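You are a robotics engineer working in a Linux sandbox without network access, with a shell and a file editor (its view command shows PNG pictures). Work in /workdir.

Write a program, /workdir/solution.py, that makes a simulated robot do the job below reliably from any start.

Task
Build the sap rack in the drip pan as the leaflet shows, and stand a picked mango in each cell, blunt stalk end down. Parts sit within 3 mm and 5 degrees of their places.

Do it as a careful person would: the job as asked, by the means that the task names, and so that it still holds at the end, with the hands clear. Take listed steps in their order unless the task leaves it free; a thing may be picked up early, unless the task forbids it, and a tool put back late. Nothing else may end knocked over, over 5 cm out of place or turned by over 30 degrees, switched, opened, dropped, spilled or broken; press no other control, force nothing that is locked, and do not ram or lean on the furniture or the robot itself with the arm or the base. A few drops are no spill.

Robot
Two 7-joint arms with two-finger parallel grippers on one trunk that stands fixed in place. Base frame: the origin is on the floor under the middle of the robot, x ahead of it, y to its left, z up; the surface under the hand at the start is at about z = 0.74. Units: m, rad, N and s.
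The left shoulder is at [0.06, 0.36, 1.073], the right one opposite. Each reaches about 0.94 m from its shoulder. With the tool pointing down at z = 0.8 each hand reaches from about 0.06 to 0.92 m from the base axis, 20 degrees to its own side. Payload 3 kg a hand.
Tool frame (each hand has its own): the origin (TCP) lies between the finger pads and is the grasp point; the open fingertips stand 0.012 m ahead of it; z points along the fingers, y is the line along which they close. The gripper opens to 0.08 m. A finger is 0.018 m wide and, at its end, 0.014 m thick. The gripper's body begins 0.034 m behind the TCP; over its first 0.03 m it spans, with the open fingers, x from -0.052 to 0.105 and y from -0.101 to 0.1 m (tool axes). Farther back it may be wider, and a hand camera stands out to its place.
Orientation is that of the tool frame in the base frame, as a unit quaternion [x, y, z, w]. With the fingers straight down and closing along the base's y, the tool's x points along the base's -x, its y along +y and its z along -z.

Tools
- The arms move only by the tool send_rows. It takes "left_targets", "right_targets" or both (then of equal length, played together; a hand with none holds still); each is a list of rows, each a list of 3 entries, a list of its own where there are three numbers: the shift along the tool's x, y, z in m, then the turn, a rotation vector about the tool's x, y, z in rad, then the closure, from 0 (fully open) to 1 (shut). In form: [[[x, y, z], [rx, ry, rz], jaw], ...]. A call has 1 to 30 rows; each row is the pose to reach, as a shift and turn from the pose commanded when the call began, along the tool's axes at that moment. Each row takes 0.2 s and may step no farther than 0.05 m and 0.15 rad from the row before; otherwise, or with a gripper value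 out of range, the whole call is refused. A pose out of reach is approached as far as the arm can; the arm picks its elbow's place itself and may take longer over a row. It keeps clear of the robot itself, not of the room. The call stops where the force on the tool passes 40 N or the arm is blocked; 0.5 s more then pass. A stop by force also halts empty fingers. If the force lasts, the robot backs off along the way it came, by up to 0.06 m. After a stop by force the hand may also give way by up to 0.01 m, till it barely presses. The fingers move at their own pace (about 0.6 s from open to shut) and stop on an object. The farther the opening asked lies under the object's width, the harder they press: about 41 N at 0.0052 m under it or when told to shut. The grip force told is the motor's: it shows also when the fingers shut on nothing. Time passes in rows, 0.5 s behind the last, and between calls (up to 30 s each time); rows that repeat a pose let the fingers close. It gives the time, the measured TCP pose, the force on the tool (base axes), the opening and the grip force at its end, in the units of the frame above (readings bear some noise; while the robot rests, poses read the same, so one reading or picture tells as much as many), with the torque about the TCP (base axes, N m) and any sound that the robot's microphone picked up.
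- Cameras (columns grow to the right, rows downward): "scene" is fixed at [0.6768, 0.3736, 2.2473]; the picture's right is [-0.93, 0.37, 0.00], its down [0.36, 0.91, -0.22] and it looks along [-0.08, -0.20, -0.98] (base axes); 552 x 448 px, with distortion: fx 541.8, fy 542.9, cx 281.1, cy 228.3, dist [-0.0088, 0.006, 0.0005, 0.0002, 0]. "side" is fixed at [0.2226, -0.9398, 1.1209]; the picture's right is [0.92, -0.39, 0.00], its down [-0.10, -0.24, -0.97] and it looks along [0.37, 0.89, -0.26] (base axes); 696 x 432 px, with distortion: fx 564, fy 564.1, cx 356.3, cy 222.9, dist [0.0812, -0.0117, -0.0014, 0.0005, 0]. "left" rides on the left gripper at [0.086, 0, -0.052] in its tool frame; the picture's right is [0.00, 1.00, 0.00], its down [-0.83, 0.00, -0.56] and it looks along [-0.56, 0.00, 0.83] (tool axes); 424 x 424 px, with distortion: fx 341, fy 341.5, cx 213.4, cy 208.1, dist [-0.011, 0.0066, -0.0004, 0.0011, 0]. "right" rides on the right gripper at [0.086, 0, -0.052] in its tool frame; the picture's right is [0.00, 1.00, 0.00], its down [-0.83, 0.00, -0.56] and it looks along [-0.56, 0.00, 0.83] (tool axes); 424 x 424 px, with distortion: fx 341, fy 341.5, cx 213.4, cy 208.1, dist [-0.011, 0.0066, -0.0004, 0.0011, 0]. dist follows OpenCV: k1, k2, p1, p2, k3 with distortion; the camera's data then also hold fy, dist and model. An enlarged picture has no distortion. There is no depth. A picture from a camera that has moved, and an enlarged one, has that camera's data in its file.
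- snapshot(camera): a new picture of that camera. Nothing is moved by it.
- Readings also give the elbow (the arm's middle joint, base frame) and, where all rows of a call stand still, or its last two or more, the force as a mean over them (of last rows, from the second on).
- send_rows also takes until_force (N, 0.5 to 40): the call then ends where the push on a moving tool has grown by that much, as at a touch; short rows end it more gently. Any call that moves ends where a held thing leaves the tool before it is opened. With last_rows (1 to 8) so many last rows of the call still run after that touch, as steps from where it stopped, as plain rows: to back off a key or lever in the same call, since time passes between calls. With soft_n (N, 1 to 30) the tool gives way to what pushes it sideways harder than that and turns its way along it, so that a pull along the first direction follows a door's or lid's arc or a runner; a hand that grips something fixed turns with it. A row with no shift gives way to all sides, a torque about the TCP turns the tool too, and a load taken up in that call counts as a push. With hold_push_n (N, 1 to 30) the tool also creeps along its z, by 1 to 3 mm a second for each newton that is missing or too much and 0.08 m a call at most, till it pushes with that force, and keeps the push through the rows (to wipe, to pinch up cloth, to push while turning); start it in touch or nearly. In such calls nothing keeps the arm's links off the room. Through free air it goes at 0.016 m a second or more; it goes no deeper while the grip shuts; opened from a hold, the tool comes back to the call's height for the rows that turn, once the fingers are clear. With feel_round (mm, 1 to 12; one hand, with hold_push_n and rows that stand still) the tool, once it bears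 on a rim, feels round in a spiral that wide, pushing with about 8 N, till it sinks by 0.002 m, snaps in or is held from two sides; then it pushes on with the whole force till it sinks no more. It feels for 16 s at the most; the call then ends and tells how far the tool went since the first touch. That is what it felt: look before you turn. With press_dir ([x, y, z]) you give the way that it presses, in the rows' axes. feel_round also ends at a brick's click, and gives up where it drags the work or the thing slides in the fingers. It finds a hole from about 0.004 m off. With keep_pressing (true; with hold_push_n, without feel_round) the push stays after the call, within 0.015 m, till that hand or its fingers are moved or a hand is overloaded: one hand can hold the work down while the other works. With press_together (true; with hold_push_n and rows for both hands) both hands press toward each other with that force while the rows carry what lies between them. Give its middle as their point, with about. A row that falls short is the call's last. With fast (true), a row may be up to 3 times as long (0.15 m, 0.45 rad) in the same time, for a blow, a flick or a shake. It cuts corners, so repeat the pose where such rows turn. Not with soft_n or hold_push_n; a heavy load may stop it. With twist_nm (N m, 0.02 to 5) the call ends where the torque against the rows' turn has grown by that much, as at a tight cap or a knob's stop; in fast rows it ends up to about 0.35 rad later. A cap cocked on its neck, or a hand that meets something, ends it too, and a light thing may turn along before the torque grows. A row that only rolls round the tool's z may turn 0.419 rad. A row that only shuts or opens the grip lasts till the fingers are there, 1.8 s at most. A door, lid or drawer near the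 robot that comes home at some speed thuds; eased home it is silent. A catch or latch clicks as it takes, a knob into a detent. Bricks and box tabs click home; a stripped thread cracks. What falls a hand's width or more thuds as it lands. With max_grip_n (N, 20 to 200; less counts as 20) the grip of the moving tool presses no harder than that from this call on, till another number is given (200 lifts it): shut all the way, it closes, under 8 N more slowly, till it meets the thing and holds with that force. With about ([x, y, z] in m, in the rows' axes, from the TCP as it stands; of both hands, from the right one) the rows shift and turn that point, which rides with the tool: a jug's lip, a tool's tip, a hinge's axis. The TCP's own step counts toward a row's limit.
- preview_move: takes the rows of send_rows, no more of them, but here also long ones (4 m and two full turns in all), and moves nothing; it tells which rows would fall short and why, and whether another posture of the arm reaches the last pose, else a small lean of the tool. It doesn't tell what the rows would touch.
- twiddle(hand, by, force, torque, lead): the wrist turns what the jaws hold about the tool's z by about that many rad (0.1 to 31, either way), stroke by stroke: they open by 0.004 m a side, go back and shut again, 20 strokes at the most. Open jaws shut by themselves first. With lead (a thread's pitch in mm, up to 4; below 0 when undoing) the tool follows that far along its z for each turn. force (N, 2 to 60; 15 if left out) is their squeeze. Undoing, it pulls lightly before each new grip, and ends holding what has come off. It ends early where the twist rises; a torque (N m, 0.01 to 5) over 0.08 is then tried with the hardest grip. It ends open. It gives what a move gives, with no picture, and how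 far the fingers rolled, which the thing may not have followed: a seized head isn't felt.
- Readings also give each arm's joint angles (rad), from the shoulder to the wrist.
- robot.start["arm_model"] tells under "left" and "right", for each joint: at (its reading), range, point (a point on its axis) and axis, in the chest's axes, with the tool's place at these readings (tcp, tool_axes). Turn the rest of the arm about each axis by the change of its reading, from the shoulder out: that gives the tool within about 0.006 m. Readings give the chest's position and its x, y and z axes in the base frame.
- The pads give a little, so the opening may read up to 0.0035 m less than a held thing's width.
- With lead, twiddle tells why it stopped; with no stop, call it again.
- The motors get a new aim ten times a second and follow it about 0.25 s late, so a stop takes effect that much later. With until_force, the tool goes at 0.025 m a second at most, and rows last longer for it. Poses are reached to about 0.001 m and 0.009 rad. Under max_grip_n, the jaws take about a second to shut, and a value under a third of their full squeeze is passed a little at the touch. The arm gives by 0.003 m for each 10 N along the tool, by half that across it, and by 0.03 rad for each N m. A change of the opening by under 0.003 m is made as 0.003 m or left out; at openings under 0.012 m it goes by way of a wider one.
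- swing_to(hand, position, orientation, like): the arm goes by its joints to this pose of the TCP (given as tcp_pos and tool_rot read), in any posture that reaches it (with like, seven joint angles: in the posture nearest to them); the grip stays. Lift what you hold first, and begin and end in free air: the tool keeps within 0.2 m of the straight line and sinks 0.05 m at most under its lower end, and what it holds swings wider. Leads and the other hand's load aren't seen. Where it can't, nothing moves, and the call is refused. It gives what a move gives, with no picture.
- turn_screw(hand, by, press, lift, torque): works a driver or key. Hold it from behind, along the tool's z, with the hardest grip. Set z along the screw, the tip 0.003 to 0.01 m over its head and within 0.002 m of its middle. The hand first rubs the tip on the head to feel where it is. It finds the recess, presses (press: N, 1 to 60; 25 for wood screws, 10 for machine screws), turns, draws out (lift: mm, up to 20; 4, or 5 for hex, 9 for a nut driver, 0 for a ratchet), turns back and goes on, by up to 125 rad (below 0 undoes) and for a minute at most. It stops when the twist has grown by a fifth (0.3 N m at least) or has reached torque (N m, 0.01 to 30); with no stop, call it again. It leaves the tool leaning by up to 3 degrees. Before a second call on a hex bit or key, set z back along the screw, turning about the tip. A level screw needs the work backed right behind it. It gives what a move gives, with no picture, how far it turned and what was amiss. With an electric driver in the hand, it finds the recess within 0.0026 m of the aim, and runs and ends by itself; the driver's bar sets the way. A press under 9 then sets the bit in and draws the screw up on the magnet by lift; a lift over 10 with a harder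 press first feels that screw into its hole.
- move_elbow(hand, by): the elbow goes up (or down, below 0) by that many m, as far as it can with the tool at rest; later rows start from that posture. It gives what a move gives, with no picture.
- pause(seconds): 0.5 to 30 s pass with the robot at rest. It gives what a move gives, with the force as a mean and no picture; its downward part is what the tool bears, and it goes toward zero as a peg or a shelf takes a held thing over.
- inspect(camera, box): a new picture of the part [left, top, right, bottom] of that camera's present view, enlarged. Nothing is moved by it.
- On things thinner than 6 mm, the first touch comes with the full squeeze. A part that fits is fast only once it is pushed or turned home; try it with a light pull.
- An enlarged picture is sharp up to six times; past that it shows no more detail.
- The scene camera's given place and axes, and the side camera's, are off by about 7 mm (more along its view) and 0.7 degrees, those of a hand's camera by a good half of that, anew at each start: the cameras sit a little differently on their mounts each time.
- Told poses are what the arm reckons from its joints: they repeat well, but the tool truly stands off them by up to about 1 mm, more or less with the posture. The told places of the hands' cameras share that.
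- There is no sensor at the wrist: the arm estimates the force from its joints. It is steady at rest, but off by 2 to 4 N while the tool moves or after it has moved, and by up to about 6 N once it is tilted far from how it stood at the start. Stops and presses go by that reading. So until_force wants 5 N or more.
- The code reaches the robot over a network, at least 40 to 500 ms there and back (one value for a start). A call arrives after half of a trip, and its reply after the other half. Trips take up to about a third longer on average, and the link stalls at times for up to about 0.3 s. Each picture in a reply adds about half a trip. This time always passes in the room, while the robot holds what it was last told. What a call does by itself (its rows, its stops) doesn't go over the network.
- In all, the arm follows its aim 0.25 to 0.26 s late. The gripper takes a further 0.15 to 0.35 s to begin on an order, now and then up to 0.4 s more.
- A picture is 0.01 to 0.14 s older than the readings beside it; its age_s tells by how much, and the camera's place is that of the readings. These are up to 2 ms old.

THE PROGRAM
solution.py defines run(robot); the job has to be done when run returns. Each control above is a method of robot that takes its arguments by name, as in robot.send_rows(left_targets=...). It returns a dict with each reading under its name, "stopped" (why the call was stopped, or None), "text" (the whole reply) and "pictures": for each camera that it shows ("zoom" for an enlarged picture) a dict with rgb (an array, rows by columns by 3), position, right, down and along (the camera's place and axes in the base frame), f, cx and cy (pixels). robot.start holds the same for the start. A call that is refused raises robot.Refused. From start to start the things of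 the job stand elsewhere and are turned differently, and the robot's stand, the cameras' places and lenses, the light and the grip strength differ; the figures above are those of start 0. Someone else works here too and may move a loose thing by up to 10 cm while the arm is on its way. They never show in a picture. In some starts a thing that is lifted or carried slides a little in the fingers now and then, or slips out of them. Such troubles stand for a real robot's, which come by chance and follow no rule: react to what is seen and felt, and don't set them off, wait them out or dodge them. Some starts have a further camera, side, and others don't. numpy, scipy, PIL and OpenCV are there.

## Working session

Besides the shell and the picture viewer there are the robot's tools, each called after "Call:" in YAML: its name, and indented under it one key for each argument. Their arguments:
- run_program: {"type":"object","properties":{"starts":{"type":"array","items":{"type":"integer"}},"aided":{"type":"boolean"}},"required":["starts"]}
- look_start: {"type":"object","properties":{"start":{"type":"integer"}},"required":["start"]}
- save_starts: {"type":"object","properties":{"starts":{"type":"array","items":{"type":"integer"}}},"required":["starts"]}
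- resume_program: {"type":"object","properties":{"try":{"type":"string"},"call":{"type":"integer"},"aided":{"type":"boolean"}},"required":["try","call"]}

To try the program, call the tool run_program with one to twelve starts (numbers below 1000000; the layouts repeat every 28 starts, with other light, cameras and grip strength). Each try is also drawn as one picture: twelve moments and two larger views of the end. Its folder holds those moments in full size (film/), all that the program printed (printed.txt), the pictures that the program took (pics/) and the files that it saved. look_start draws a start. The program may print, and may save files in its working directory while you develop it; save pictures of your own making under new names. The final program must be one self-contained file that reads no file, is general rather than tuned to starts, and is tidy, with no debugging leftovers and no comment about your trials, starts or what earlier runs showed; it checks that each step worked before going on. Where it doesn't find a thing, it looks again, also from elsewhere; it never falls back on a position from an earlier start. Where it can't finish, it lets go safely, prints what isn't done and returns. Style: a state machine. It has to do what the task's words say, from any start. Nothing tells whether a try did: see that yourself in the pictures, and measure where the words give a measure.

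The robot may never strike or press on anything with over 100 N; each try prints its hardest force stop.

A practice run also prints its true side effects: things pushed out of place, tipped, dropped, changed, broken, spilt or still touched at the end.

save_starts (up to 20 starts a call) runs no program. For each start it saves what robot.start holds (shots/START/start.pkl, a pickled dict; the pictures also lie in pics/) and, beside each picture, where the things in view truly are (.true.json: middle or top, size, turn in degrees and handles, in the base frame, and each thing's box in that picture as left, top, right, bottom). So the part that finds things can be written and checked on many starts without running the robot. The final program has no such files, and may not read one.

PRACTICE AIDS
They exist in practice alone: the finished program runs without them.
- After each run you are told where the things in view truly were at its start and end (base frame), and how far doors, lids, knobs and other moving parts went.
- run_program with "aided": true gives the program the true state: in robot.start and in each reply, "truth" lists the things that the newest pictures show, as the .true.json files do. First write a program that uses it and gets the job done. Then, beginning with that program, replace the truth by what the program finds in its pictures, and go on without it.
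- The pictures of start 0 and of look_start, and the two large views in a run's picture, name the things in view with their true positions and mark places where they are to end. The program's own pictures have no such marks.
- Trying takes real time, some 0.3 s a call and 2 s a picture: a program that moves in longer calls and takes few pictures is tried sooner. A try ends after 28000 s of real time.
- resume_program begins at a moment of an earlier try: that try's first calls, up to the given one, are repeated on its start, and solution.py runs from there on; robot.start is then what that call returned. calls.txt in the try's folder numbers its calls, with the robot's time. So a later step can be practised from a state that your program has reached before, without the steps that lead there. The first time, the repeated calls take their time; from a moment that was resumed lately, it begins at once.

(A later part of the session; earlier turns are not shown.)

```bash
cd /workdir; cat src/c_vision.py
```

```text
# ---------------------------------------------------------------- seeing

WOOD_CHROMA = np.array([0.18, -0.21])


def chroma(rgb):
    logs = np.log(rgb + 8)
    return logs[..., ::2] - logs[..., 1:2]


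def colour_cast(pictures):
    """How far a camera's colours are off, judged by the wood that fills most of its pictures."""
    values = np.concatenate([chroma(cv2.blur(p["rgb"].astype(np.float32), (3, 3))).reshape(-1, 2)
                             for p in pictures])
    warmth = values[:, 0] - values[:, 1]
    low, high = np.percentile(warmth, (45, 85))
    return np.median(values[(warmth > low) & (warmth < high)], axis=0) - WOOD_CHROMA


def lookup(image, pixels):
    """The image's values at an array of pixel places."""
    places = pixels.reshape(len(pixels), -1, 2).astype(np.float32)
    values = cv2.remap(image, places, None, cv2.INTER_LINEAR, borderMode=cv2.BORDER_REPLICATE)
    return values.reshape(pixels.shape[:-1] + image.shape[2:])


class View:
    """A picture of a hand's camera, with a map of the likelihood of each colour."""

    def __init__(self, picture, arm):
        self.arm, self.opening = arm, arm.opening
        self.told = self.tool = arm.pose
        self.hands = [(arm.pose, finger_shape(arm.opening)[1].blocks),
                      (arm.other.pose, finger_shape(arm.other.opening)[1].blocks),
                      (arm.other.pose, HAND_BLOCKS)]
        self.picture = picture
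        self.focal = picture["f"]
        self.centre = np.array([picture["cx"], picture["cy"]]) - 0.3
        self.rgb = cv2.GaussianBlur(picture["rgb"].astype(np.float32), (0, 0), 0.8)
        self.classify()

    def classify(self):
        red, blue = np.moveaxis(chroma(self.rgb) - self.arm.cast, -1, 0)
        warm, green, light = (red - blue) / 2, -(red + blue) / 2, self.rgb.mean(axis=2)
        grey = ramp(warm, 0.15, 0.09) * ramp(warm, -0.2, -0.12) * ramp(green, 0.14, 0.08)
        maps = dict(orange=ramp(warm, 0.32, 0.44), green=ramp(green, 0.08, 0.17),
                    blue=ramp(warm, -0.1, -0.26) * ramp(green, 0.16, 0.08),
                    grey=grey, steel=grey, pale=grey * ramp(light, 50, 70), dark=grey * ramp(light, 125, 50))
        maps["ivory"] = maps["pale"] * ramp(blue, 0, -0.06)
        self.maps = {name: values.astype(np.float32) for name, values in maps.items()}

    def changes(self, earlier):
        """This view with only what has come since an earlier one from the same place, taken for steel."""
        pixels = np.indices(self.rgb.shape[1::-1]).T
        before = lookup(earlier.rgb, (pixels - self.centre) / self.focal * earlier.focal + earlier.centre)
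        before *= np.median((self.rgb + 8) / (before + 8), axis=(0, 1))
        change = np.linalg.norm(self.rgb - before, axis=2)
        view, noise = copy(self), 2 * np.median(change)
        view.rgb, view.maps = 0 * self.rgb, dict(steel=ramp(change - noise, 2, 26).astype(np.float32))
        return view

    @property
    def camera(self):
        return self.tool @ self.arm.mount

    def place_of(self, body):
        """The body's pose at the time of this picture."""
        return self.tool @ body.frame if body.base is self.arm else body.pose

    def project(self, points):
        """Pixels and depths."""
        local = apply(inverse(self.camera), points)
        depth = np.maximum(local[..., 2], 1e-3)
        return local[..., :2] / depth[..., None] * self.focal + self.centre, depth

    def holds(self, pixels):
        return ((pixels > 3) & (pixels < np.array(self.rgb.shape[1::-1]) - 4)).all(axis=-1)

    def thin_lines(self):
        """A map of the thin grey things, both on other colours and on other shades of grey."""
        disc = cv2.getStructuringElement(cv2.MORPH_ELLIPSE, (15, 15))
        grey, light = self.maps["grey"], np.log(self.rgb.mean(axis=2) + 8)
        streaks = cv2.morphologyEx(light, cv2.MORPH_CLOSE, disc) - cv2.morphologyEx(light, cv2.MORPH_OPEN, disc)
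        lines = np.maximum(cv2.morphologyEx(grey, cv2.MORPH_TOPHAT, disc), grey * ramp(streaks, 0.1, 0.4))
        return lines * ramp(self.rgb.mean(axis=2), 20, 40)

    def unexplained(self, values, bodies):
        """A map without what these bodies take up. The pan's thin floor doesn't count."""
        taken = np.zeros(values.shape, np.uint8)
        for body in bodies:
            for frame, half, rounding in body.kind.slabs:
                corners = grid(*np.outer(half + rounding, (-1, 1)))
                pixels, depth = self.project(apply(self.place_of(body) @ frame, corners))
                if depth.min() > 0.02 and half[2] + rounding > 2 * MM:
                    cv2.fillConvexPoly(taken, cv2.convexHull(pixels.round().astype(np.int32)), 1)
        square = np.ones((3, 3))
        return cv2.morphologyEx(values * (1 - cv2.dilate(taken, square)), cv2.MORPH_OPEN, square)

    def screens(self, bodies):
        """The (pose, blocks) of all that can hide something in this picture."""
        found = list(self.hands)
        for body in bodies:
            found += [(self.place_of(body) @ local, shape.blocks)
                      for shape, local in body.kind.pieces if len(shape.blocks)]
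        return found

    def hidden(self, points, screens):
        covered = np.zeros(len(points), bool)
        for frame, blocks in screens:
            back = inverse(frame)
            start = apply(back, points)
            way = apply(back, self.camera[:3, 3]) - start + 1e-9
            bounds = np.stack([blocks[..., 0].min(axis=0), blocks[..., 1].max(axis=0)], axis=-1)
            near = np.flatnonzero(rays_hit(start, way, bounds[None]) & ~covered)
            covered[near] = rays_hit(start[near], way[near], blocks)
        return covered

    def edges(self, shape, frame, screens):
        """Visible samples: points, pixels, outward normals, outline flags, weights, pixels per m."""
        points, along, outward, outline = shape.facing(apply(inverse(frame), self.camera[:3, 3]))
        world = apply(frame, points)
        pixels, depth = self.project(world)
        along, outward = (self.project(apply(frame, points + 1e-4 * way))[0] - pixels
                          for way in (along, unit(outward)))
        scale = self.focal / depth
        weight = np.minimum(np.linalg.norm(along, axis=1) / (1e-4 * scale), 1)
        normal = unit(along[:, ::-1] * (1, -1))
        normal[(normal * outward).sum(axis=1) < 0] *= -1
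        keep = self.holds(pixels) & (depth > 0.02) & (weight > 0.15)
        keep[keep] = ~self.hidden(world[keep], screens)
        return [a[keep] for a in (world, pixels, normal, outline, weight, scale)]

    def match(self, shape, frame, screens, reach):
        """Look across each visible sample, about `reach` far, for an edge of the shape's colour."""
        points, pixels, normal, outline, weight, scale = self.edges(shape, frame, screens)
        if not len(points):
            return None
        spread = np.maximum(reach * scale, 1.5)
        steps = span(min(1.5 * spread.max(), 60) + 3, 1.0)
        line = pixels[:, None] + steps[:, None] * normal[:, None]
        sideways = normal[:, None, ::-1] * (1, -1)
        profile = sum(lookup(self.rgb, line + k * sideways) for k in (-1.5, 0, 1.5)) / 3
        colour = lookup(self.maps[shape.colour], line)
        if shape.colour == "steel":     # it mirrors the table at its rim, and differs only in hue
            profile = np.dstack([profile, 80 * colour])
        slope = np.linalg.norm(np.gradient(profile, axis=1), axis=2)
        inside, outside = np.roll(colour, 2, axis=1), np.roll(colour, -2, axis=1)
        evidence = np.where(outline[:, None], inside * (1 - 0.5 * outside), 0.7 * inside * outside)
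        peak = (slope >= np.roll(slope, 1, 1)) & (slope > np.roll(slope, -1, 1)) & (slope > 2)
        peak[:, :2] = peak[:, -2:] = False
        merit = peak * slope / (slope + 10) * (0.1 + evidence)
        rows = np.arange(len(points))
        best = (merit * np.exp(-0.5 * (steps / spread[:, None]) ** 2)).argmax(axis=1)
        best = np.clip(best, 1, len(steps) - 2)
        before, at, after = (slope[rows, best + k] for k in (-1, 0, 1))
        fraction = 0.5 * (before - after) / np.minimum(before - 2 * at + after, -1e-6)
        miss = steps[best] + np.clip(fraction, -0.5, 0.5)
        tolerance = np.maximum(0.5 * reach * scale, 0.6)
        good = peak[rows, best] & (evidence[rows, best] > 0.25) & (abs(miss) < 2 * tolerance)
        camera = inverse(self.camera)
        local = apply(camera, points)
        pull = np.c_[normal, -(normal * local[:, :2]).sum(axis=1) / local[:, 2]] * scale[:, None]
        return Match(points, pull @ camera[:3, :3], miss,
                     merit[rows, best] * np.sqrt(weight) / (1 + (miss / tolerance) ** 2) ** 2,
                     weight * outline * (0.2 if shape.colour == "steel" else 1), good)


def rays_hit(start, way, blocks):
    """Whether a block lies on the way from each start, leaving out its first bit."""
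    enter = (blocks[None, :, :, 0] + 0.15 * MM - start[:, None]) / way[:, None]
    leave = (blocks[None, :, :, 1] - 0.15 * MM - start[:, None]) / way[:, None]
    first, last = np.minimum(enter, leave).max(axis=2), np.maximum(enter, leave).min(axis=2)
    return (np.minimum(last, 1) > np.maximum(first, 2.2 * MM / np.linalg.norm(way, axis=1)[:, None])).any(axis=1)


@dataclass
class Match:
    points: np.ndarray
    pull: np.ndarray        # pixels across the edge for each metre that a point moves
    miss: np.ndarray        # pixels from the sample to the edge found
    weight: np.ndarray
    outline: np.ndarray     # how much of the outline each sample stands for
    confirmed: np.ndarray   # whether it lies on an edge of the right colour

    def slopes(self, frame):
        """How the samples move across their edges with a small motion in this frame."""
        pull = self.pull @ frame[:3, :3]
        return np.c_[pull, np.cross(apply(inverse(frame), self.points), pull)]


def leeway(x, y, z, roll, pitch, yaw):
    """Standard deviations of a pose along its own axes, from millimetres and degrees."""
    return np.array([x * MM, y * MM, z * MM, roll * DEG, pitch * DEG, yaw * DEG])


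ON_TABLE = leeway(10, 10, 0.4, 0.1, 0.1, 5)
ARM_ERROR = leeway(0.2, 0.2, 0.2, 0.04, 0.04, 0.06)
OTHER_ARM_ERROR = leeway(1, 1, 1, 0.15, 0.15, 0.15)
MOUNT_ERROR = leeway(4, 4, 8, 0.5, 0.5, 0.5)
COARSE = (4, 3, 2, 1.2, 0.8, 0.6)
ROUGH = (9, 6) + COARSE
FINE = (1.5, 1, 0.7, 0.5)


def fit(free, views, scene, reaches=COARSE, calibrate=False):
    """Move the bodies in `free` (body: leeway) so that their edges lie on those in the views.

    With `calibrate`, the camera's mount is fitted too, with the fingers as a further target.
    Gives for each body the share of its visible outline that was confirmed, along its worst free axis.
    """
    bodies, arm = list(free), views[0].arm
    stations = [next(i for i, other in enumerate(views) if gap(other.told, view.told)[0] < MM)
                for view in views]
    sigma = np.concatenate([*free.values(), *[ARM_ERROR if view.arm is arm else OTHER_ARM_ERROR for view in views],
                            MOUNT_ERROR if calibrate else np.full(6, 1e-9)])
    state = np.zeros(len(sigma))
    for view in views:
        view.tool = view.told
    start, mount = [body.frame for body in bodies], arm.mount
    scene = list(scene) + [b for body in bodies for b in [body] + body.riders if b not in scene]
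    for reach in reaches:
        normal, gradient = np.diag(sigma ** -2), -state / sigma ** 2
        seen, confirmed = np.zeros((2, len(bodies), 3))

        def add(match, *terms):
            slopes = np.zeros((len(match.miss), len(state)))
            for block, frame, sign in terms:
                slopes[:, 6 * block:6 * block + 6] = sign * match.slopes(frame)
            weighted = slopes.T * match.weight
            normal[:] += weighted @ slopes
            gradient[:] += weighted @ match.miss

        for view, station in zip(views, stations):
            screens, tool = view.screens(scene), view.tool
            lens = (len(bodies) + len(views), view.camera, -1)
            for i, body in enumerate(bodies):
                place = view.place_of(body)
                terms = [(i, place, 1), lens]
                if body.base is not view.arm:
                    terms.append((len(bodies) + station, tool, -1))
                for shape, local in body.pieces(without=bodies):
                    match = view.match(shape, place @ local, screens, reach * MM)
                    if match:
                        add(match, *terms)
                        telling = match.outline[:, None] * unit(match.pull @ place[:3, :3]) ** 2
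                        seen[i] += telling.sum(axis=0)
                        confirmed[i] += telling[match.confirmed].sum(axis=0)
            match = calibrate and view.match(finger_shape(view.opening)[0], tool, [], reach * MM / 3)
            if match:
                match.weight *= 0.2
                add(match, lens)
        state += np.linalg.solve(normal, gradient)
        blocks = state.reshape(-1, 6)
        for body, frame, step in zip(bodies, start, blocks):
            body.frame = frame @ from_vector(step)
        for view, station in zip(views, stations):
            view.tool = view.told @ from_vector(blocks[len(bodies) + station])
        arm.mount = mount @ from_vector(blocks[-1])
    overall = confirmed.sum(axis=1) / np.maximum(seen.sum(axis=1), 15)
    by_axis = np.where(sigma.reshape(-1, 6)[:len(bodies), :3] >= MM, (confirmed + 5) / (seen + 5), 1)
    return dict(zip(bodies, np.minimum(overall, by_axis.min(axis=1))))


def find_mount(views):
    """A first measure of how a camera sits on its hand, from the fingers in its views."""
    arm, results = views[0].arm, []
    for offset in grid((-3, 3), (-3, 3), (-7, 0, 7)):
        arm.mount = arm.MOUNT @ shift(*offset * MM)
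        fit({}, views, [], ROUGH, calibrate=True)
        matches = [view.match(finger_shape(view.opening)[0], view.tool, [], 0.3 * MM) for view in views]
        results.append((sum(match.confirmed.sum() for match in matches if match), arm.mount))
    arm.mount = max(results, key=lambda result: result[0])[1]


def search(body, places, views, scene):
    """Put the body where its colours stand out most, and give that contrast, from 0 to 1.

    `places` are frames, shifts for each of them (both in the base frame) and the blur to look with.
    """
    frames, shifts, blur = places
    others = [other for other in scene if other is not body and other.base is not body]
    scores = np.zeros((len(frames), len(shifts)))
    counts = np.zeros(len(frames))
    for view in views:
        screens, softened = view.screens(others), {}
        for i, frame in enumerate(frames):
            own = [(frame @ local, shape.blocks) for shape, local in body.pieces() if len(shape.blocks)]
            for shape, local in body.pieces():
                points, _, normal, outline, weight, scale = view.edges(shape, frame @ local, screens + own)
                chosen = np.flatnonzero(outline)
                if not len(chosen):
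                    continue
                stride = len(chosen) // 50 + 1
                chosen = chosen[::stride]
                if shape.colour not in softened:
                    width = max(0.5 * blur * np.median(scale), 0.5)
                    softened[shape.colour] = cv2.GaussianBlur(view.maps[shape.colour], (0, 0), width)
                colour = softened[shape.colour]
                pixels = view.project(points[chosen] + shifts[:, None])[0]
                across = normal[chosen] * np.maximum(blur * scale[chosen], 1.5)[:, None]
                contrast = (lookup(colour, pixels - across) - lookup(colour, pixels + across))
                scores[i] += stride * (contrast * view.holds(pixels)) @ weight[chosen]
                counts[i] += stride * weight[chosen].sum()
    scores /= np.maximum(counts, 0.7 * counts.max() + 1)[:, None]
    i, j = np.unravel_index(scores.argmax(), scores.shape)
    body.pose = shift(*shifts[j]) @ frames[i]
    return scores[i, j]


def nearby(body, distance, angle, step):
    """Frames, shifts and blur to search for the body slid over the table and turned about the vertical."""
    place = body.pose
    radius = np.linalg.norm(body.corners[:, :2] - place[:2, 3], axis=1).max()
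    frames = [spun(place, a) for a in span(angle, 1.5 * step / min(radius, 0.2))]
    return frames, grid(span(distance, step), span(distance, step), [0]), max(0.8 * step, 1.5 * MM)


def slid(body, pivot, along, up, angle):
    """The same for the body slid and turned between two faces, which lie across the pivot's y."""
    step = min(3 * DEG, 4 * MM / np.linalg.norm(body.kind.corners, axis=1).max())
    frames = [pivot @ turn(y=a) @ inverse(pivot) @ body.pose for a in span(angle, step)]
    return frames, grid(span(along, 2.5 * MM), [0], span(up, 2.5 * MM)) @ pivot[:3, :3].T, 2 * MM


def rocked(body):
    """The same for a part that may have slid along its slot in a store, and lean in it."""
    foot = body.pose @ shift(z=6 * MM)
    frames = [foot @ turn(x=a) @ inverse(foot) @ body.pose for a in span(10 * DEG, 2.5 * DEG)]
    return (frames, *slid(body, foot, 45 * MM, 0, 0)[1:])


def leaning(body):
    """The same for a mango that leans in its cell."""
    foot = shift(*body.pose[:3, 3] - 0.035 * UP)
    frames = [foot @ turn(x, y) @ inverse(foot) @ body.pose for x, y in grid(*[span(21 * DEG, 7 * DEG)] * 2)]
    return frames, grid(*[span(4 * MM, 2 * MM)] * 3), 2 * MM


def best_fit(body, freedom, frames, views, scene):
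    """Fit the body starting from each of the frames and keep the best. Gives its share."""
    results = []
    for body.frame in frames:
        results.append((fit({body: freedom}, views, scene)[body], body.frame))
    share, body.frame = max(results, key=lambda result: result[0])
    return share


def trace(body, freedom, places, views, scene):
    """Fit the body where it is thought to be; if that leaves doubt, search the other places too."""
    share = fit({body: freedom}, views, scene)[body]
    if share < 0.75:
        first = body.frame
        search(body, places, views, scene)
        share = best_fit(body, freedom, [first, body.frame], views, scene)
    return share


class Hunt:
    """A search for a flat part that lies anyhow: guesses climb to where its outline has the most contrast."""
    LEAST_CONTRAST = 0.1
    random = np.random.default_rng(0)

    def __init__(self, kind, views, known):
        shape = kind.pieces[0][0]
        rim = np.flatnonzero(shape.normals[:, 1, 1] > 0.5)
        rim = rim[np.linspace(0, len(rim) - 1, 40).astype(int)]
        self.middle = kind.corners.mean(axis=0)
        self.points, self.outward = shape.points[rim] * (1, 0, 1) - self.middle, shape.normals[rim, 0]
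        colour, twins = "ivory" if kind is PLATE else shape.colour, [body for body in known if body.kind is kind]
        self.maps = {view: view.unexplained(view.maps[colour], twins) for view in views}

    def guesses(self, view, count=3000):
        """Poses on the patches of colour in a view; most of them lie nearly flat or stand nearly upright."""
        colour, random = self.maps[view].astype(float) ** 3 + 1e-9, self.random
        cells = random.choice(colour.size, count, p=colour.ravel() / colour.sum())
        pixels = np.transpose(np.unravel_index(cells, colour.shape)[::-1])
        rays = np.c_[(pixels - view.centre) / view.focal, np.ones(count)] @ view.camera[:3, :3].T
        heights = TABLE + 0.11 * random.random(count) ** 2
        tilts = random.standard_cauchy((count, 2)) * (6, 12) + np.outer(random.random(count) < 0.6, (0, 90))
        frames = np.tile(np.eye(4), (count, 1, 1))
        frames[:, :3, :3] = Rotation.from_euler("ZYX", np.c_[360 * random.random(count), tilts] * DEG).as_matrix()
        frames[:, :3, 3] = view.camera[:3, 3] + rays * ((heights - view.camera[2, 3]) / rays[:, 2])[:, None]
        return frames

    def contrast(self, frames, blur):
        probes = np.r_[self.points - blur * self.outward, self.points + blur * self.outward]
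        total, count = np.zeros(len(frames)), np.full(len(frames), 0.5)
        for view, colour in self.maps.items():
            seen = view.holds(view.project(frames[:, :3, 3])[0])
            if seen.any():
                near = frames[seen]
                pixels = view.project(probes @ near[:, :3, :3].transpose(0, 2, 1) + near[:, None, :3, 3])[0]
                squareness = abs((unit(view.camera[:3, 3] - near[:, :3, 3]) * near[:, :3, 1]).sum(axis=1))
                inside, outside = np.hsplit(lookup(cv2.GaussianBlur(colour, (0, 0), 350 * blur), pixels), 2)
                weight = np.logical_and(*np.hsplit(view.holds(pixels), 2)) * (0.2 + squareness[:, None])
                total[seen] += (weight * (inside - outside)).mean(axis=1)
                count[seen] += weight.mean(axis=1)
        return total / count

    def best(self, count=5):
        """The part's likeliest poses, all different."""
        frames = np.concatenate([guesses[self.contrast(guesses, 10 * MM).argsort()[-16:]]
                                 for guesses in map(self.guesses, self.maps)])
        radius = np.linalg.norm(self.middle * 2 + self.points, axis=1).max()
        for blur in np.geomspace(10 * MM, 2 * MM, 24):
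            steps = self.random.normal(size=(30, 6)) * blur * (0.7, 0.7, 0.7, 25, 0.7 / radius, 1 / radius)
            moves = [np.eye(4), *map(from_vector, steps), *(turn(y=k * np.pi / 2) for k in (1, 2, 3)),
                     *(shift(k * blur) for k in (-8, -3, 3, 8))]
            tries = frames[:, None] @ np.array(moves)
            scores = self.contrast(tries.reshape(-1, 4, 4), blur).reshape(len(frames), -1)
            frames, scores = tries[np.arange(len(frames)), scores.argmax(axis=1)], scores.max(axis=1)
        found = []
        while len(found) < count and scores.max() > self.LEAST_CONTRAST:
            found.append(frames[scores.argmax()])
            scores[np.linalg.norm(frames[:, :3, 3] - found[-1][:3, 3], axis=1) < 0.02] = 0
        return [frame @ shift(*-self.middle) for frame in found]


class RodHunt(Hunt):
    """The same for a rod, which shows as a thin line that ends where it does."""
    LEAST_CONTRAST = 0.27
    LOW, HIGH = (0.24, -0.66, TABLE), (1.05, 0.66, TABLE + 0.2)     # the table's edges make such lines too

    def __init__(self, views, known):
        self.middle, self.points = np.zeros(3), grid(span(0.18, 0.012), [0], [0])
        solid = [body for body in known if body.kind.pieces]
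        self.maps = {view: view.unexplained(view.thin_lines(), solid) for view in views}

    def contrast(self, frames, blur):
        points = self.points @ frames[:, :3, :3].transpose(0, 2, 1) + frames[:, None, :3, 3]
        on_rod = abs(self.points[:, 0]) < 0.147
        signs = np.where(on_rod, ((points > self.LOW) & (points < self.HIGH)).all(axis=2), -1)
        total, count = 0, 2.0
        for view, lines in self.maps.items():
            pixels = view.project(points)[0]
            seen = view.holds(pixels)
            total += (signs * seen * lookup(cv2.GaussianBlur(lines, (0, 0), 350 * blur + 1), pixels)).mean(axis=1)
            count += (seen * on_rod).mean(axis=1)
        return total / count

    def best(self, count=1):
        return [frame @ turn(x=np.arctan2(-frame[2, 1], frame[2, 2])) for frame in super().best(count)]


class TableMap:
    """The views laid flat over the table, to find things by their footprints."""
    STEP = 3 * MM
    X, Y = np.arange(0.15, 1.15, STEP), np.arange(-0.7, 0.7, STEP)

    def __init__(self, views):
        self.views = views
        self.cells = np.stack(np.meshgrid(self.X, self.Y, [0.0]), axis=-1)[:, :, 0]

    def layer(self, colour, height):
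        total, count = 0, 0
        for view in self.views:
            points = self.cells + (0, 0, TABLE + height)
            pixels, depth = view.project(points)
            inside = view.holds(pixels) & (depth > 0.05)
            inside[inside] = ~view.hidden(points[inside], view.screens([]))
            total, count = total + inside * lookup(view.maps[colour], pixels), count + inside
        return (total / np.maximum(count, 1)).astype(np.float32)

    def find(self, footprint, height, count, yaws, apart=0.04):
        """The best places (x, y, yaw) for a footprint: rectangles (colour, weight, x0, x1, y0, y1)."""
        colours = {row[0] for row in footprint}
        layers = {colour: self.layer(colour, height) for colour in colours}
        reach = np.hypot(*np.abs([row[2:] for row in footprint]).reshape(-1, 2, 2).max(axis=(0, 2)))
        x, y = np.meshgrid(*[span(reach, self.STEP / MM)] * 2)
        scores = []
        for yaw in yaws:
            u, v = x * np.cos(yaw) + y * np.sin(yaw), y * np.cos(yaw) - x * np.sin(yaw)
            kernels = dict.fromkeys(colours, 0)
            for colour, weight, x0, x1, y0, y1 in footprint:
                inside = (u > x0) & (u < x1) & (v > y0) & (v < y1)
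                kernels[colour] = kernels[colour] + weight * inside / inside.sum()
            scores.append(sum(cv2.filter2D(layers[colour], -1, kernel.astype(np.float32),
                                           borderType=cv2.BORDER_CONSTANT)
                              for colour, kernel in kernels.items()))
        best, which = np.max(scores, axis=0), np.argmax(scores, axis=0)
        places = []
        while len(places) < count and best.max() > 0.15:
            cell = np.unravel_index(best.argmax(), best.shape)
            places.append((*self.cells[cell][:2], yaws[which[cell]]))
            best[np.linalg.norm(self.cells - self.cells[cell], axis=-1) < apart] = 0
        return places


def island(colour, half_x, half_y, y=0, margin=14, weight=1.0):
    """A footprint: a patch of a colour with none of it round about."""
    share = half_x * half_y / ((half_x + margin) * (half_y + margin))
    return [(colour, weight / (1 - share), -half_x, half_x, y - half_y, y + half_y),
            (colour, -weight / (1 - share), -half_x - margin, half_x + margin,
             y - half_y - margin, y + half_y + margin)]


FOOTPRINTS = {
    PAN: (island("grey", 165, 66) + [("dark", 0.25, x - 10, x + 10, -55, 55) for x in (-138, 138)]
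          + [("dark", -0.5, -110, 110, -50, 50)], 12 * MM),
    STAND: ([row for y in (0, 42, 84) for row in island("orange", 52, 8, y, weight=1 / 3)]
            + [("pale", 0.3, -52, 52, -95, -35)], 30 * MM),
    REST: ([row for y in (21, 63) for row in island("blue", 152, 8, y, weight=0.5)]
           + [("grey", 0.2, -140, 140, y - 5, y + 5) for y in (-63, -21)], 26 * MM),
    LEAFLET: ([("pale", 1, -205, 205, 0, 45), ("pale", -0.6, -210, 210, -35, 0),
               ("pale", -0.2, -260, -215, 0, 30), ("pale", -0.2, 215, 260, 0, 30)], 0.0),
    MANGO: (island("green", 50, 23, margin=10), 25 * MM),
}
```

```bash
cd /workdir; cat src/d_arm.py
```

```text
# ---------------------------------------------------------------- arms

class Chain:
    """An arm's kinematics, for many postures at once."""
    EASY = np.array([0, 0.2, 0, 2.0, 0, 0.9, -0.785])
    STRAIN = np.array([0.3, 0.3, 1.0, 0.1, 0.3, 0.1, 0.05])
    SEEDS = np.array([[swivel, 0.3, 0, 2.0, wrist, 0.9, roll] for roll in (-2.9, -0.8, 1.3)
                      for swivel, wrist in ((0, 0), (0.6, -1.2), (0.6, 1.2))])

    def __init__(self, model, chest):
        self.home = np.array(model["at"])
        self.low, self.high = np.array(model["range"]).T
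        self.low[3] = 0.55      # at a straighter elbow the arm has no reach to spare
        self.axes, self.points = unit(np.array(model["axis"])), np.array(model["point"]) + chest
        self.tool = pose(Rotation.from_matrix(np.array(model["tool_axes"]).T).as_matrix(),
                         np.array(model["tcp"]) + chest)

    def forward(self, joints):
        """Tool poses, and the joints' axes and places."""
        frames = np.tile(np.eye(4), (len(joints), 1, 1))
        axes, points = [], []
        for axis, point, angle in zip(self.axes, self.points, (joints - self.home).T):
            axes.append(frames[:, :3, :3] @ axis)
            points.append(frames[:, :3, :3] @ point + frames[:, :3, 3])
            skew, angle = np.cross(np.eye(3), axis), angle[:, None, None]
            frames[:, :3, :3] @= np.eye(3) + np.sin(angle) * skew + (1 - np.cos(angle)) * (skew @ skew)
            frames[:, :3, 3] = points[-1] - frames[:, :3, :3] @ point
        return frames @ self.tool, np.stack(axes, axis=1), np.stack(points, axis=1)

    def follow(self, targets, joints, steps=12, ease=0.0):
        """Postures that reach the targets from those given, and their costs (inf: out of reach)."""
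        for step in range(steps + 1):
            tools, axes, points = self.forward(joints)
            twist = Rotation.from_matrix(targets[:, :3, :3] @ tools[:, :3, :3].transpose(0, 2, 1))
            error = np.c_[targets[:, :3, 3] - tools[:, :3, 3], 0.3 * twist.as_rotvec()]
            if step == steps:
                break
            slopes = np.concatenate([np.cross(axes, tools[:, None, :3, 3] - points), 0.3 * axes], axis=2)
            drift = self.STRAIN * (self.EASY - joints) + 3 * (
                np.maximum(self.low + 0.4 - joints, 0) - np.maximum(joints - self.high + 0.4, 0))
            drift *= ease * (step < steps - 6)
            rest = error - (drift[:, None] @ slopes)[:, 0]
            change = drift + (slopes @ np.linalg.solve(
                slopes.transpose(0, 2, 1) @ slopes + 3e-4 * np.eye(6), rest[..., None]))[..., 0]
            change /= np.maximum(1, abs(change).max(axis=1, keepdims=True) / 0.4)
            joints = np.clip(joints + change, self.low, self.high)
        room = np.minimum(joints - self.low, self.high - joints).min(axis=1)
        wrung, wrist_straight = abs(joints[:, 0]) - 1.5, 0.25 - joints[:, 5]
        cost = ((self.STRAIN * (joints - self.EASY) ** 2).sum(axis=1)
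                + (15, 4, 4) @ np.maximum([0.35 - room, wrung, wrist_straight], 0))
        return joints, np.where((np.linalg.norm(error, axis=1) < MM) & (room > 0.15), cost, np.inf)

    def solve(self, targets):
        """The easiest posture for each target, and its cost."""
        count, rows = len(self.SEEDS), np.arange(len(targets))
        joints, cost = self.follow(np.repeat(targets, count, axis=0),
                                   np.tile(self.SEEDS, (len(targets), 1)), steps=30, ease=0.3)
        best = rows * count + cost.reshape(-1, count).argmin(axis=1)
        return joints[best], cost[best]


def hand_balls(opening, side):
    """Centres and radii of balls that fill the hand and the wrist, in the tool frame."""
    half = opening / MM / 2
    rows = [(0, y, z, 20.5) for y in np.linspace(-85, 85, 13) for z in (-53, -70, -88)]
    rows += [(x, y, -41, 7) for x in (-11, 11) for y in np.linspace(-91, 91, 15)]
    rows += [(-44, y, z, 10) for y in (-9, 9) for z in (-52, -72)]
    rows += [(92, y, -63, 19.5) for y in (-3, 3)] + [(x, 0, 0.4 * x - 105, 7) for x in (35, 50, 65)]
    rows += [(0, 0, z, 46) for z in (-140, -175, -210, -245)]
    rows += [(-45, 45 * side, -130, 34), (-62, 62 * side, -125, 31),
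             (0, -70 * side, -120, 18), (0, -95 * side, -105, 18)]
    for finger in (-1, 1):
        rows += [(x, finger * (half + 7.5), z, 7.5) for x in (-3.5, 3.5) for z in (4.5, -3)]
        rows += [(0, finger * (half + 14), -13, 9), (0, finger * (half + 18), -25, 9.5)]
    return np.array(rows) * MM


def clearance(first, second):
    """For each pair of postures, the least distance between two sets of balls (centres, radii)."""
    apart = np.linalg.norm(first[0][..., None, :] - second[0][..., None, :, :], axis=-1)
    return (apart - first[1][:, None] - second[1]).min(axis=(-2, -1))


def distances(centres, radii, slabs, floor=TABLE):
    """For each set of balls, the least distance to the table and the slabs."""
    least = (centres[..., 2] - radii).min(axis=-1) - floor
    for frame, half, rounding in slabs:
        outside = abs(apply(inverse(frame), centres)) - half
        apart = np.linalg.norm(np.maximum(outside, 0), axis=-1) + np.minimum(outside.max(axis=-1), 0)
        least = np.minimum(least, (apart - radii).min(axis=-1) - rounding)
    return least


class Setback(Exception):
    """A step did not work out."""


class NoWay(Setback):
    """A move could not even begin."""


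class Arm:
    """One arm with its gripper and camera. `link` holds the robot and its latest readings."""
    MOUNT = shift(0.086, 0, -0.052) @ turn(y=-34.2 * DEG) @ turn(z=90 * DEG)
    WIDE, HALF_OPEN = 0.08, 0.05

    def __init__(self, link, name):
        self.link, self.name = link, name
        self.side = 1 if name == "left" else -1
        start = link.robot.start
        self.chain = Chain(start["arm_model"][name], np.array(start["chest position"]))
        self.shoulder = self.chain.points[1]
        self.lens = start["pictures"][name]
        self.mount, self.cast = self.MOUNT, np.zeros(2)
        self.closure = self.load_width = 0.0
        self.riders = []
        self.grudges = []
        self.rest = self.chain.solve((shift(0.3, self.side * 0.58, TABLE + 0.44) @ POINT_DOWN)[None])[0][0]
        self.parked = self.bulk(self.rest)

    @property
    def other(self):
        return next(arm for arm in self.link.arms if arm is not self)

    def read(self, key):
        return np.array(self.link.readings[f"{self.name}_{key}"])

    @property
    def pose(self):
        return pose(Rotation.from_quat(self.read("tool_rot")).as_matrix(), self.read("tcp_pos"))

    @property
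    def joints(self):
        return self.read("joint angles")

    @property
    def opening(self):
        return float(self.read("gripper_width"))

    @property
    def squeeze(self):
        return float(self.read("grip_force"))

    def links(self, joints):
        """Centres and radii of balls that fill the forearm, for each posture."""
        _, axes, points = self.chain.forward(joints)
        elbow, wrist, hinge = points[:, 3], points[:, 5], axes[:, 5]
        centres = [elbow + (wrist - elbow) * f for f in np.linspace(0, 0.8, 6)]
        centres += [wrist - self.side * hinge * across - (wrist - elbow) * back
                    for across, back in ((0, 0), (0.07, 0), (0.07, 0.2), (0.05, 0.4))]
        return np.stack(centres, axis=1), np.array([0.075] * 3 + [0.06] * 3 + [0.058] * 4)

    def balls(self, joints, opening, load=()):
        """The same for the forearm, the hand and its load."""
        tools, (links, radii) = self.chain.forward(joints)[0], self.links(joints)
        carried = np.concatenate([hand_balls(opening, self.side), np.reshape(load, (-1, 4))])
        centres = np.einsum("nij,kj->nki", tools[:, :3, :3], carried[:, :3]) + tools[:, None, :3, 3]
        return np.concatenate([centres, links], axis=1), np.r_[carried[:, 3], radii]

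    def bulk(self, joints):
        """Balls round the arm in a posture, wide enough for the robot to let the other arm near them."""
        (tool,), _, (points,) = self.chain.forward(joints[None])
        elbow, wrist = points[3], points[5]
        return [ball(*point / MM, radius) for point, radius in (
            (self.shoulder, 205), (self.shoulder - 0.2 * UP, 150), (elbow, 150), ((elbow + wrist) / 2, 130),
            (wrist, 130), (apply(tool, (0, 0, -0.06)), 130))]

    def reluctance(self, postures):
        """A cost for postures like those that have led to trouble; half of it if only the wrist differs."""
        return sum(cost / 2 * (abs(postures - joints)[:, :count].max(axis=1) < 0.3)
                   for joints, cost in self.grudges for count in (4, 7))

    def reaches(self, tool):
        return np.isfinite(self.chain.solve(tool[None])[1][0])

    def load(self):
        return [(*apply(body.frame, row[:3]), row[3]) for body in self.riders for row in body.kind.balls]

    def send(self, steps, **options):
        """Send shifts and turns as rows. Gives why they were stopped, or None."""
        rows = [[list(map(float, step[:3])), list(map(float, step[3:])), self.closure] for step in steps]
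        return self.link.call("send_rows", **{f"{self.name}_targets": rows}, **options)["stopped"]

    def line(self, target, step=0.025, **options):
        """Move the tool straight to the target. Gives why it was stopped, or None."""
        while True:
            way = to_vector(inverse(self.pose) @ target)
            count = int(max(np.linalg.norm(way[:3]) / step, np.linalg.norm(way[3:]) / 0.1)) + 1
            stopped = self.send([way * i / count for i in range(1, min(count, 30) + 1)], **options)
            if stopped or count <= 30:
                return stopped

    def glide(self, target, step=0.025, **options):
        """Move straight through free air. A stop that leaves no force behind was noise in the reading."""
        force = self.read("force")
        for _ in range(3):
            stopped = self.line(target, step, **options)
            if gap(self.pose, target)[0] < 3 * MM:
                return
            if stopped and np.linalg.norm(self.read("force") - force) > 5:
                break
        raise Setback(f"the {self.name} hand did not get to its goal: {stopped or 'it fell short'}")

    def settle(self, target):
        """Take up what is left of the way to a near target."""
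        for _ in range(3):
            distance, angle = gap(self.pose, target)
            if distance < 0.35 * MM and angle < 0.2 * DEG:
                break
            self.glide(target, 0.01)

    def swing(self, joints, halvings=2):
        """Go to a posture by the joints; in shorter legs if the robot finds no way."""
        tool = self.chain.forward(joints[None])[0][0]
        try:
            reply = self.link.call("swing_to", hand=self.name, position=tool[:3, 3].tolist(),
                                   orientation=Rotation.from_matrix(tool[:3, :3]).as_quat().tolist(),
                                   like=joints.tolist())
        except NoWay:
            if not halvings or abs(joints - self.joints).max() < 0.2:
                raise
            self.swing((self.joints + joints) / 2, halvings - 1)
            self.swing(joints, halvings - 1)
            return
        if reply["stopped"]:
            raise Setback(f"the {self.name} arm was stopped: {reply['stopped']}")

    def set_opening(self, width, **options):
        self.closure = float(np.clip(1 - width / self.WIDE, 0, 1))
        self.send(np.zeros((2, 6)), **options)

    def close_gently(self, width):
        """Take a soft thing with about 10 N. The fingers close in one go: a bare touch can make them snatch."""
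        self.set_opening(width - 6.1 * MM, max_grip_n=20)
        self.tighten()

    def tighten(self):
        """Make a gentle grip that is too loose a little firmer, by the least steps that the gripper makes."""
        for _ in range(3):
            if self.squeeze < 6.5:
                self.set_opening(self.WIDE * (1 - self.closure) - (3.1 + (self.squeeze < 1.5)) * MM)

    def take(self, body, grip):
        """Close the fingers on a thing, which then rides with the hand."""
        self.load_width = grip.width
        if body.kind is MANGO:
            self.close_gently(grip.width)
        else:
            self.set_opening(0, max_grip_n=45)
        if not self.holds:
            raise Setback(f"the fingers missed the {body.kind.name}")
        body.rebase(self)
        body.frame = inverse(grip.frame)

    @property
    def holds(self):
        """Whether the fingers press on something as wide as what they took."""
        return self.squeeze > 1.5 and abs(self.opening - self.load_width) < 0.2 * self.load_width + 1.5 * MM

    def aim(self, rotation, point, distance):
        """The tool pose with this orientation whose camera sees the point clear of the fingers."""
        seen_at = apply(self.mount, unit(np.array([0, -0.1, 1])) * distance)
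        return pose(rotation[:3, :3], point - rotation[:3, :3] @ seen_at)

    def look(self, points=None, margin=0.012):
        """A picture of the whole view, or enlarged on the points."""
        size = np.array(self.lens["rgb"].shape[1::-1])
        low, high = np.zeros(2), size
        if points is not None:
            local = apply(inverse(self.pose @ self.mount), points)
            depth = np.maximum(local[:, 2:], 0.03)
            pixels = local[:, :2] / depth * self.lens["f"] + (self.lens["cx"], self.lens["cy"])
            border = margin * self.lens["f"] / depth
            low, high = np.clip((pixels - border).min(0), 0, size), np.clip((pixels + border).max(0), 0, size)
        half = max((high - low).max(), size.max() / 5) / 2
        middle = np.clip((low + high) / 2, half, size - half)
        box = [int(round(v)) for v in (*(middle - half), *(middle + half))]
        reply = self.link.call("inspect", camera=self.name, box=box)
        return View(next(iter(reply["pictures"].values())), self)


class Link:
    """The robot and its latest readings."""

    def __init__(self, robot):
        self.robot, self.readings = robot, robot.start
        self.arms = [Arm(self, "right"), Arm(self, "left")]

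    def call(self, control, **arguments):
        try:
            reply = getattr(self.robot, control)(**arguments)
        except self.robot.Refused as refusal:
            raise NoWay(f"{control} was refused: {refusal}") from refusal
        if "left_tcp_pos" in reply:
            self.readings = reply
        if "left the tool" in (reply.get("stopped") or ""):
            raise Setback("a thing has slipped out of the fingers")
        return reply
```

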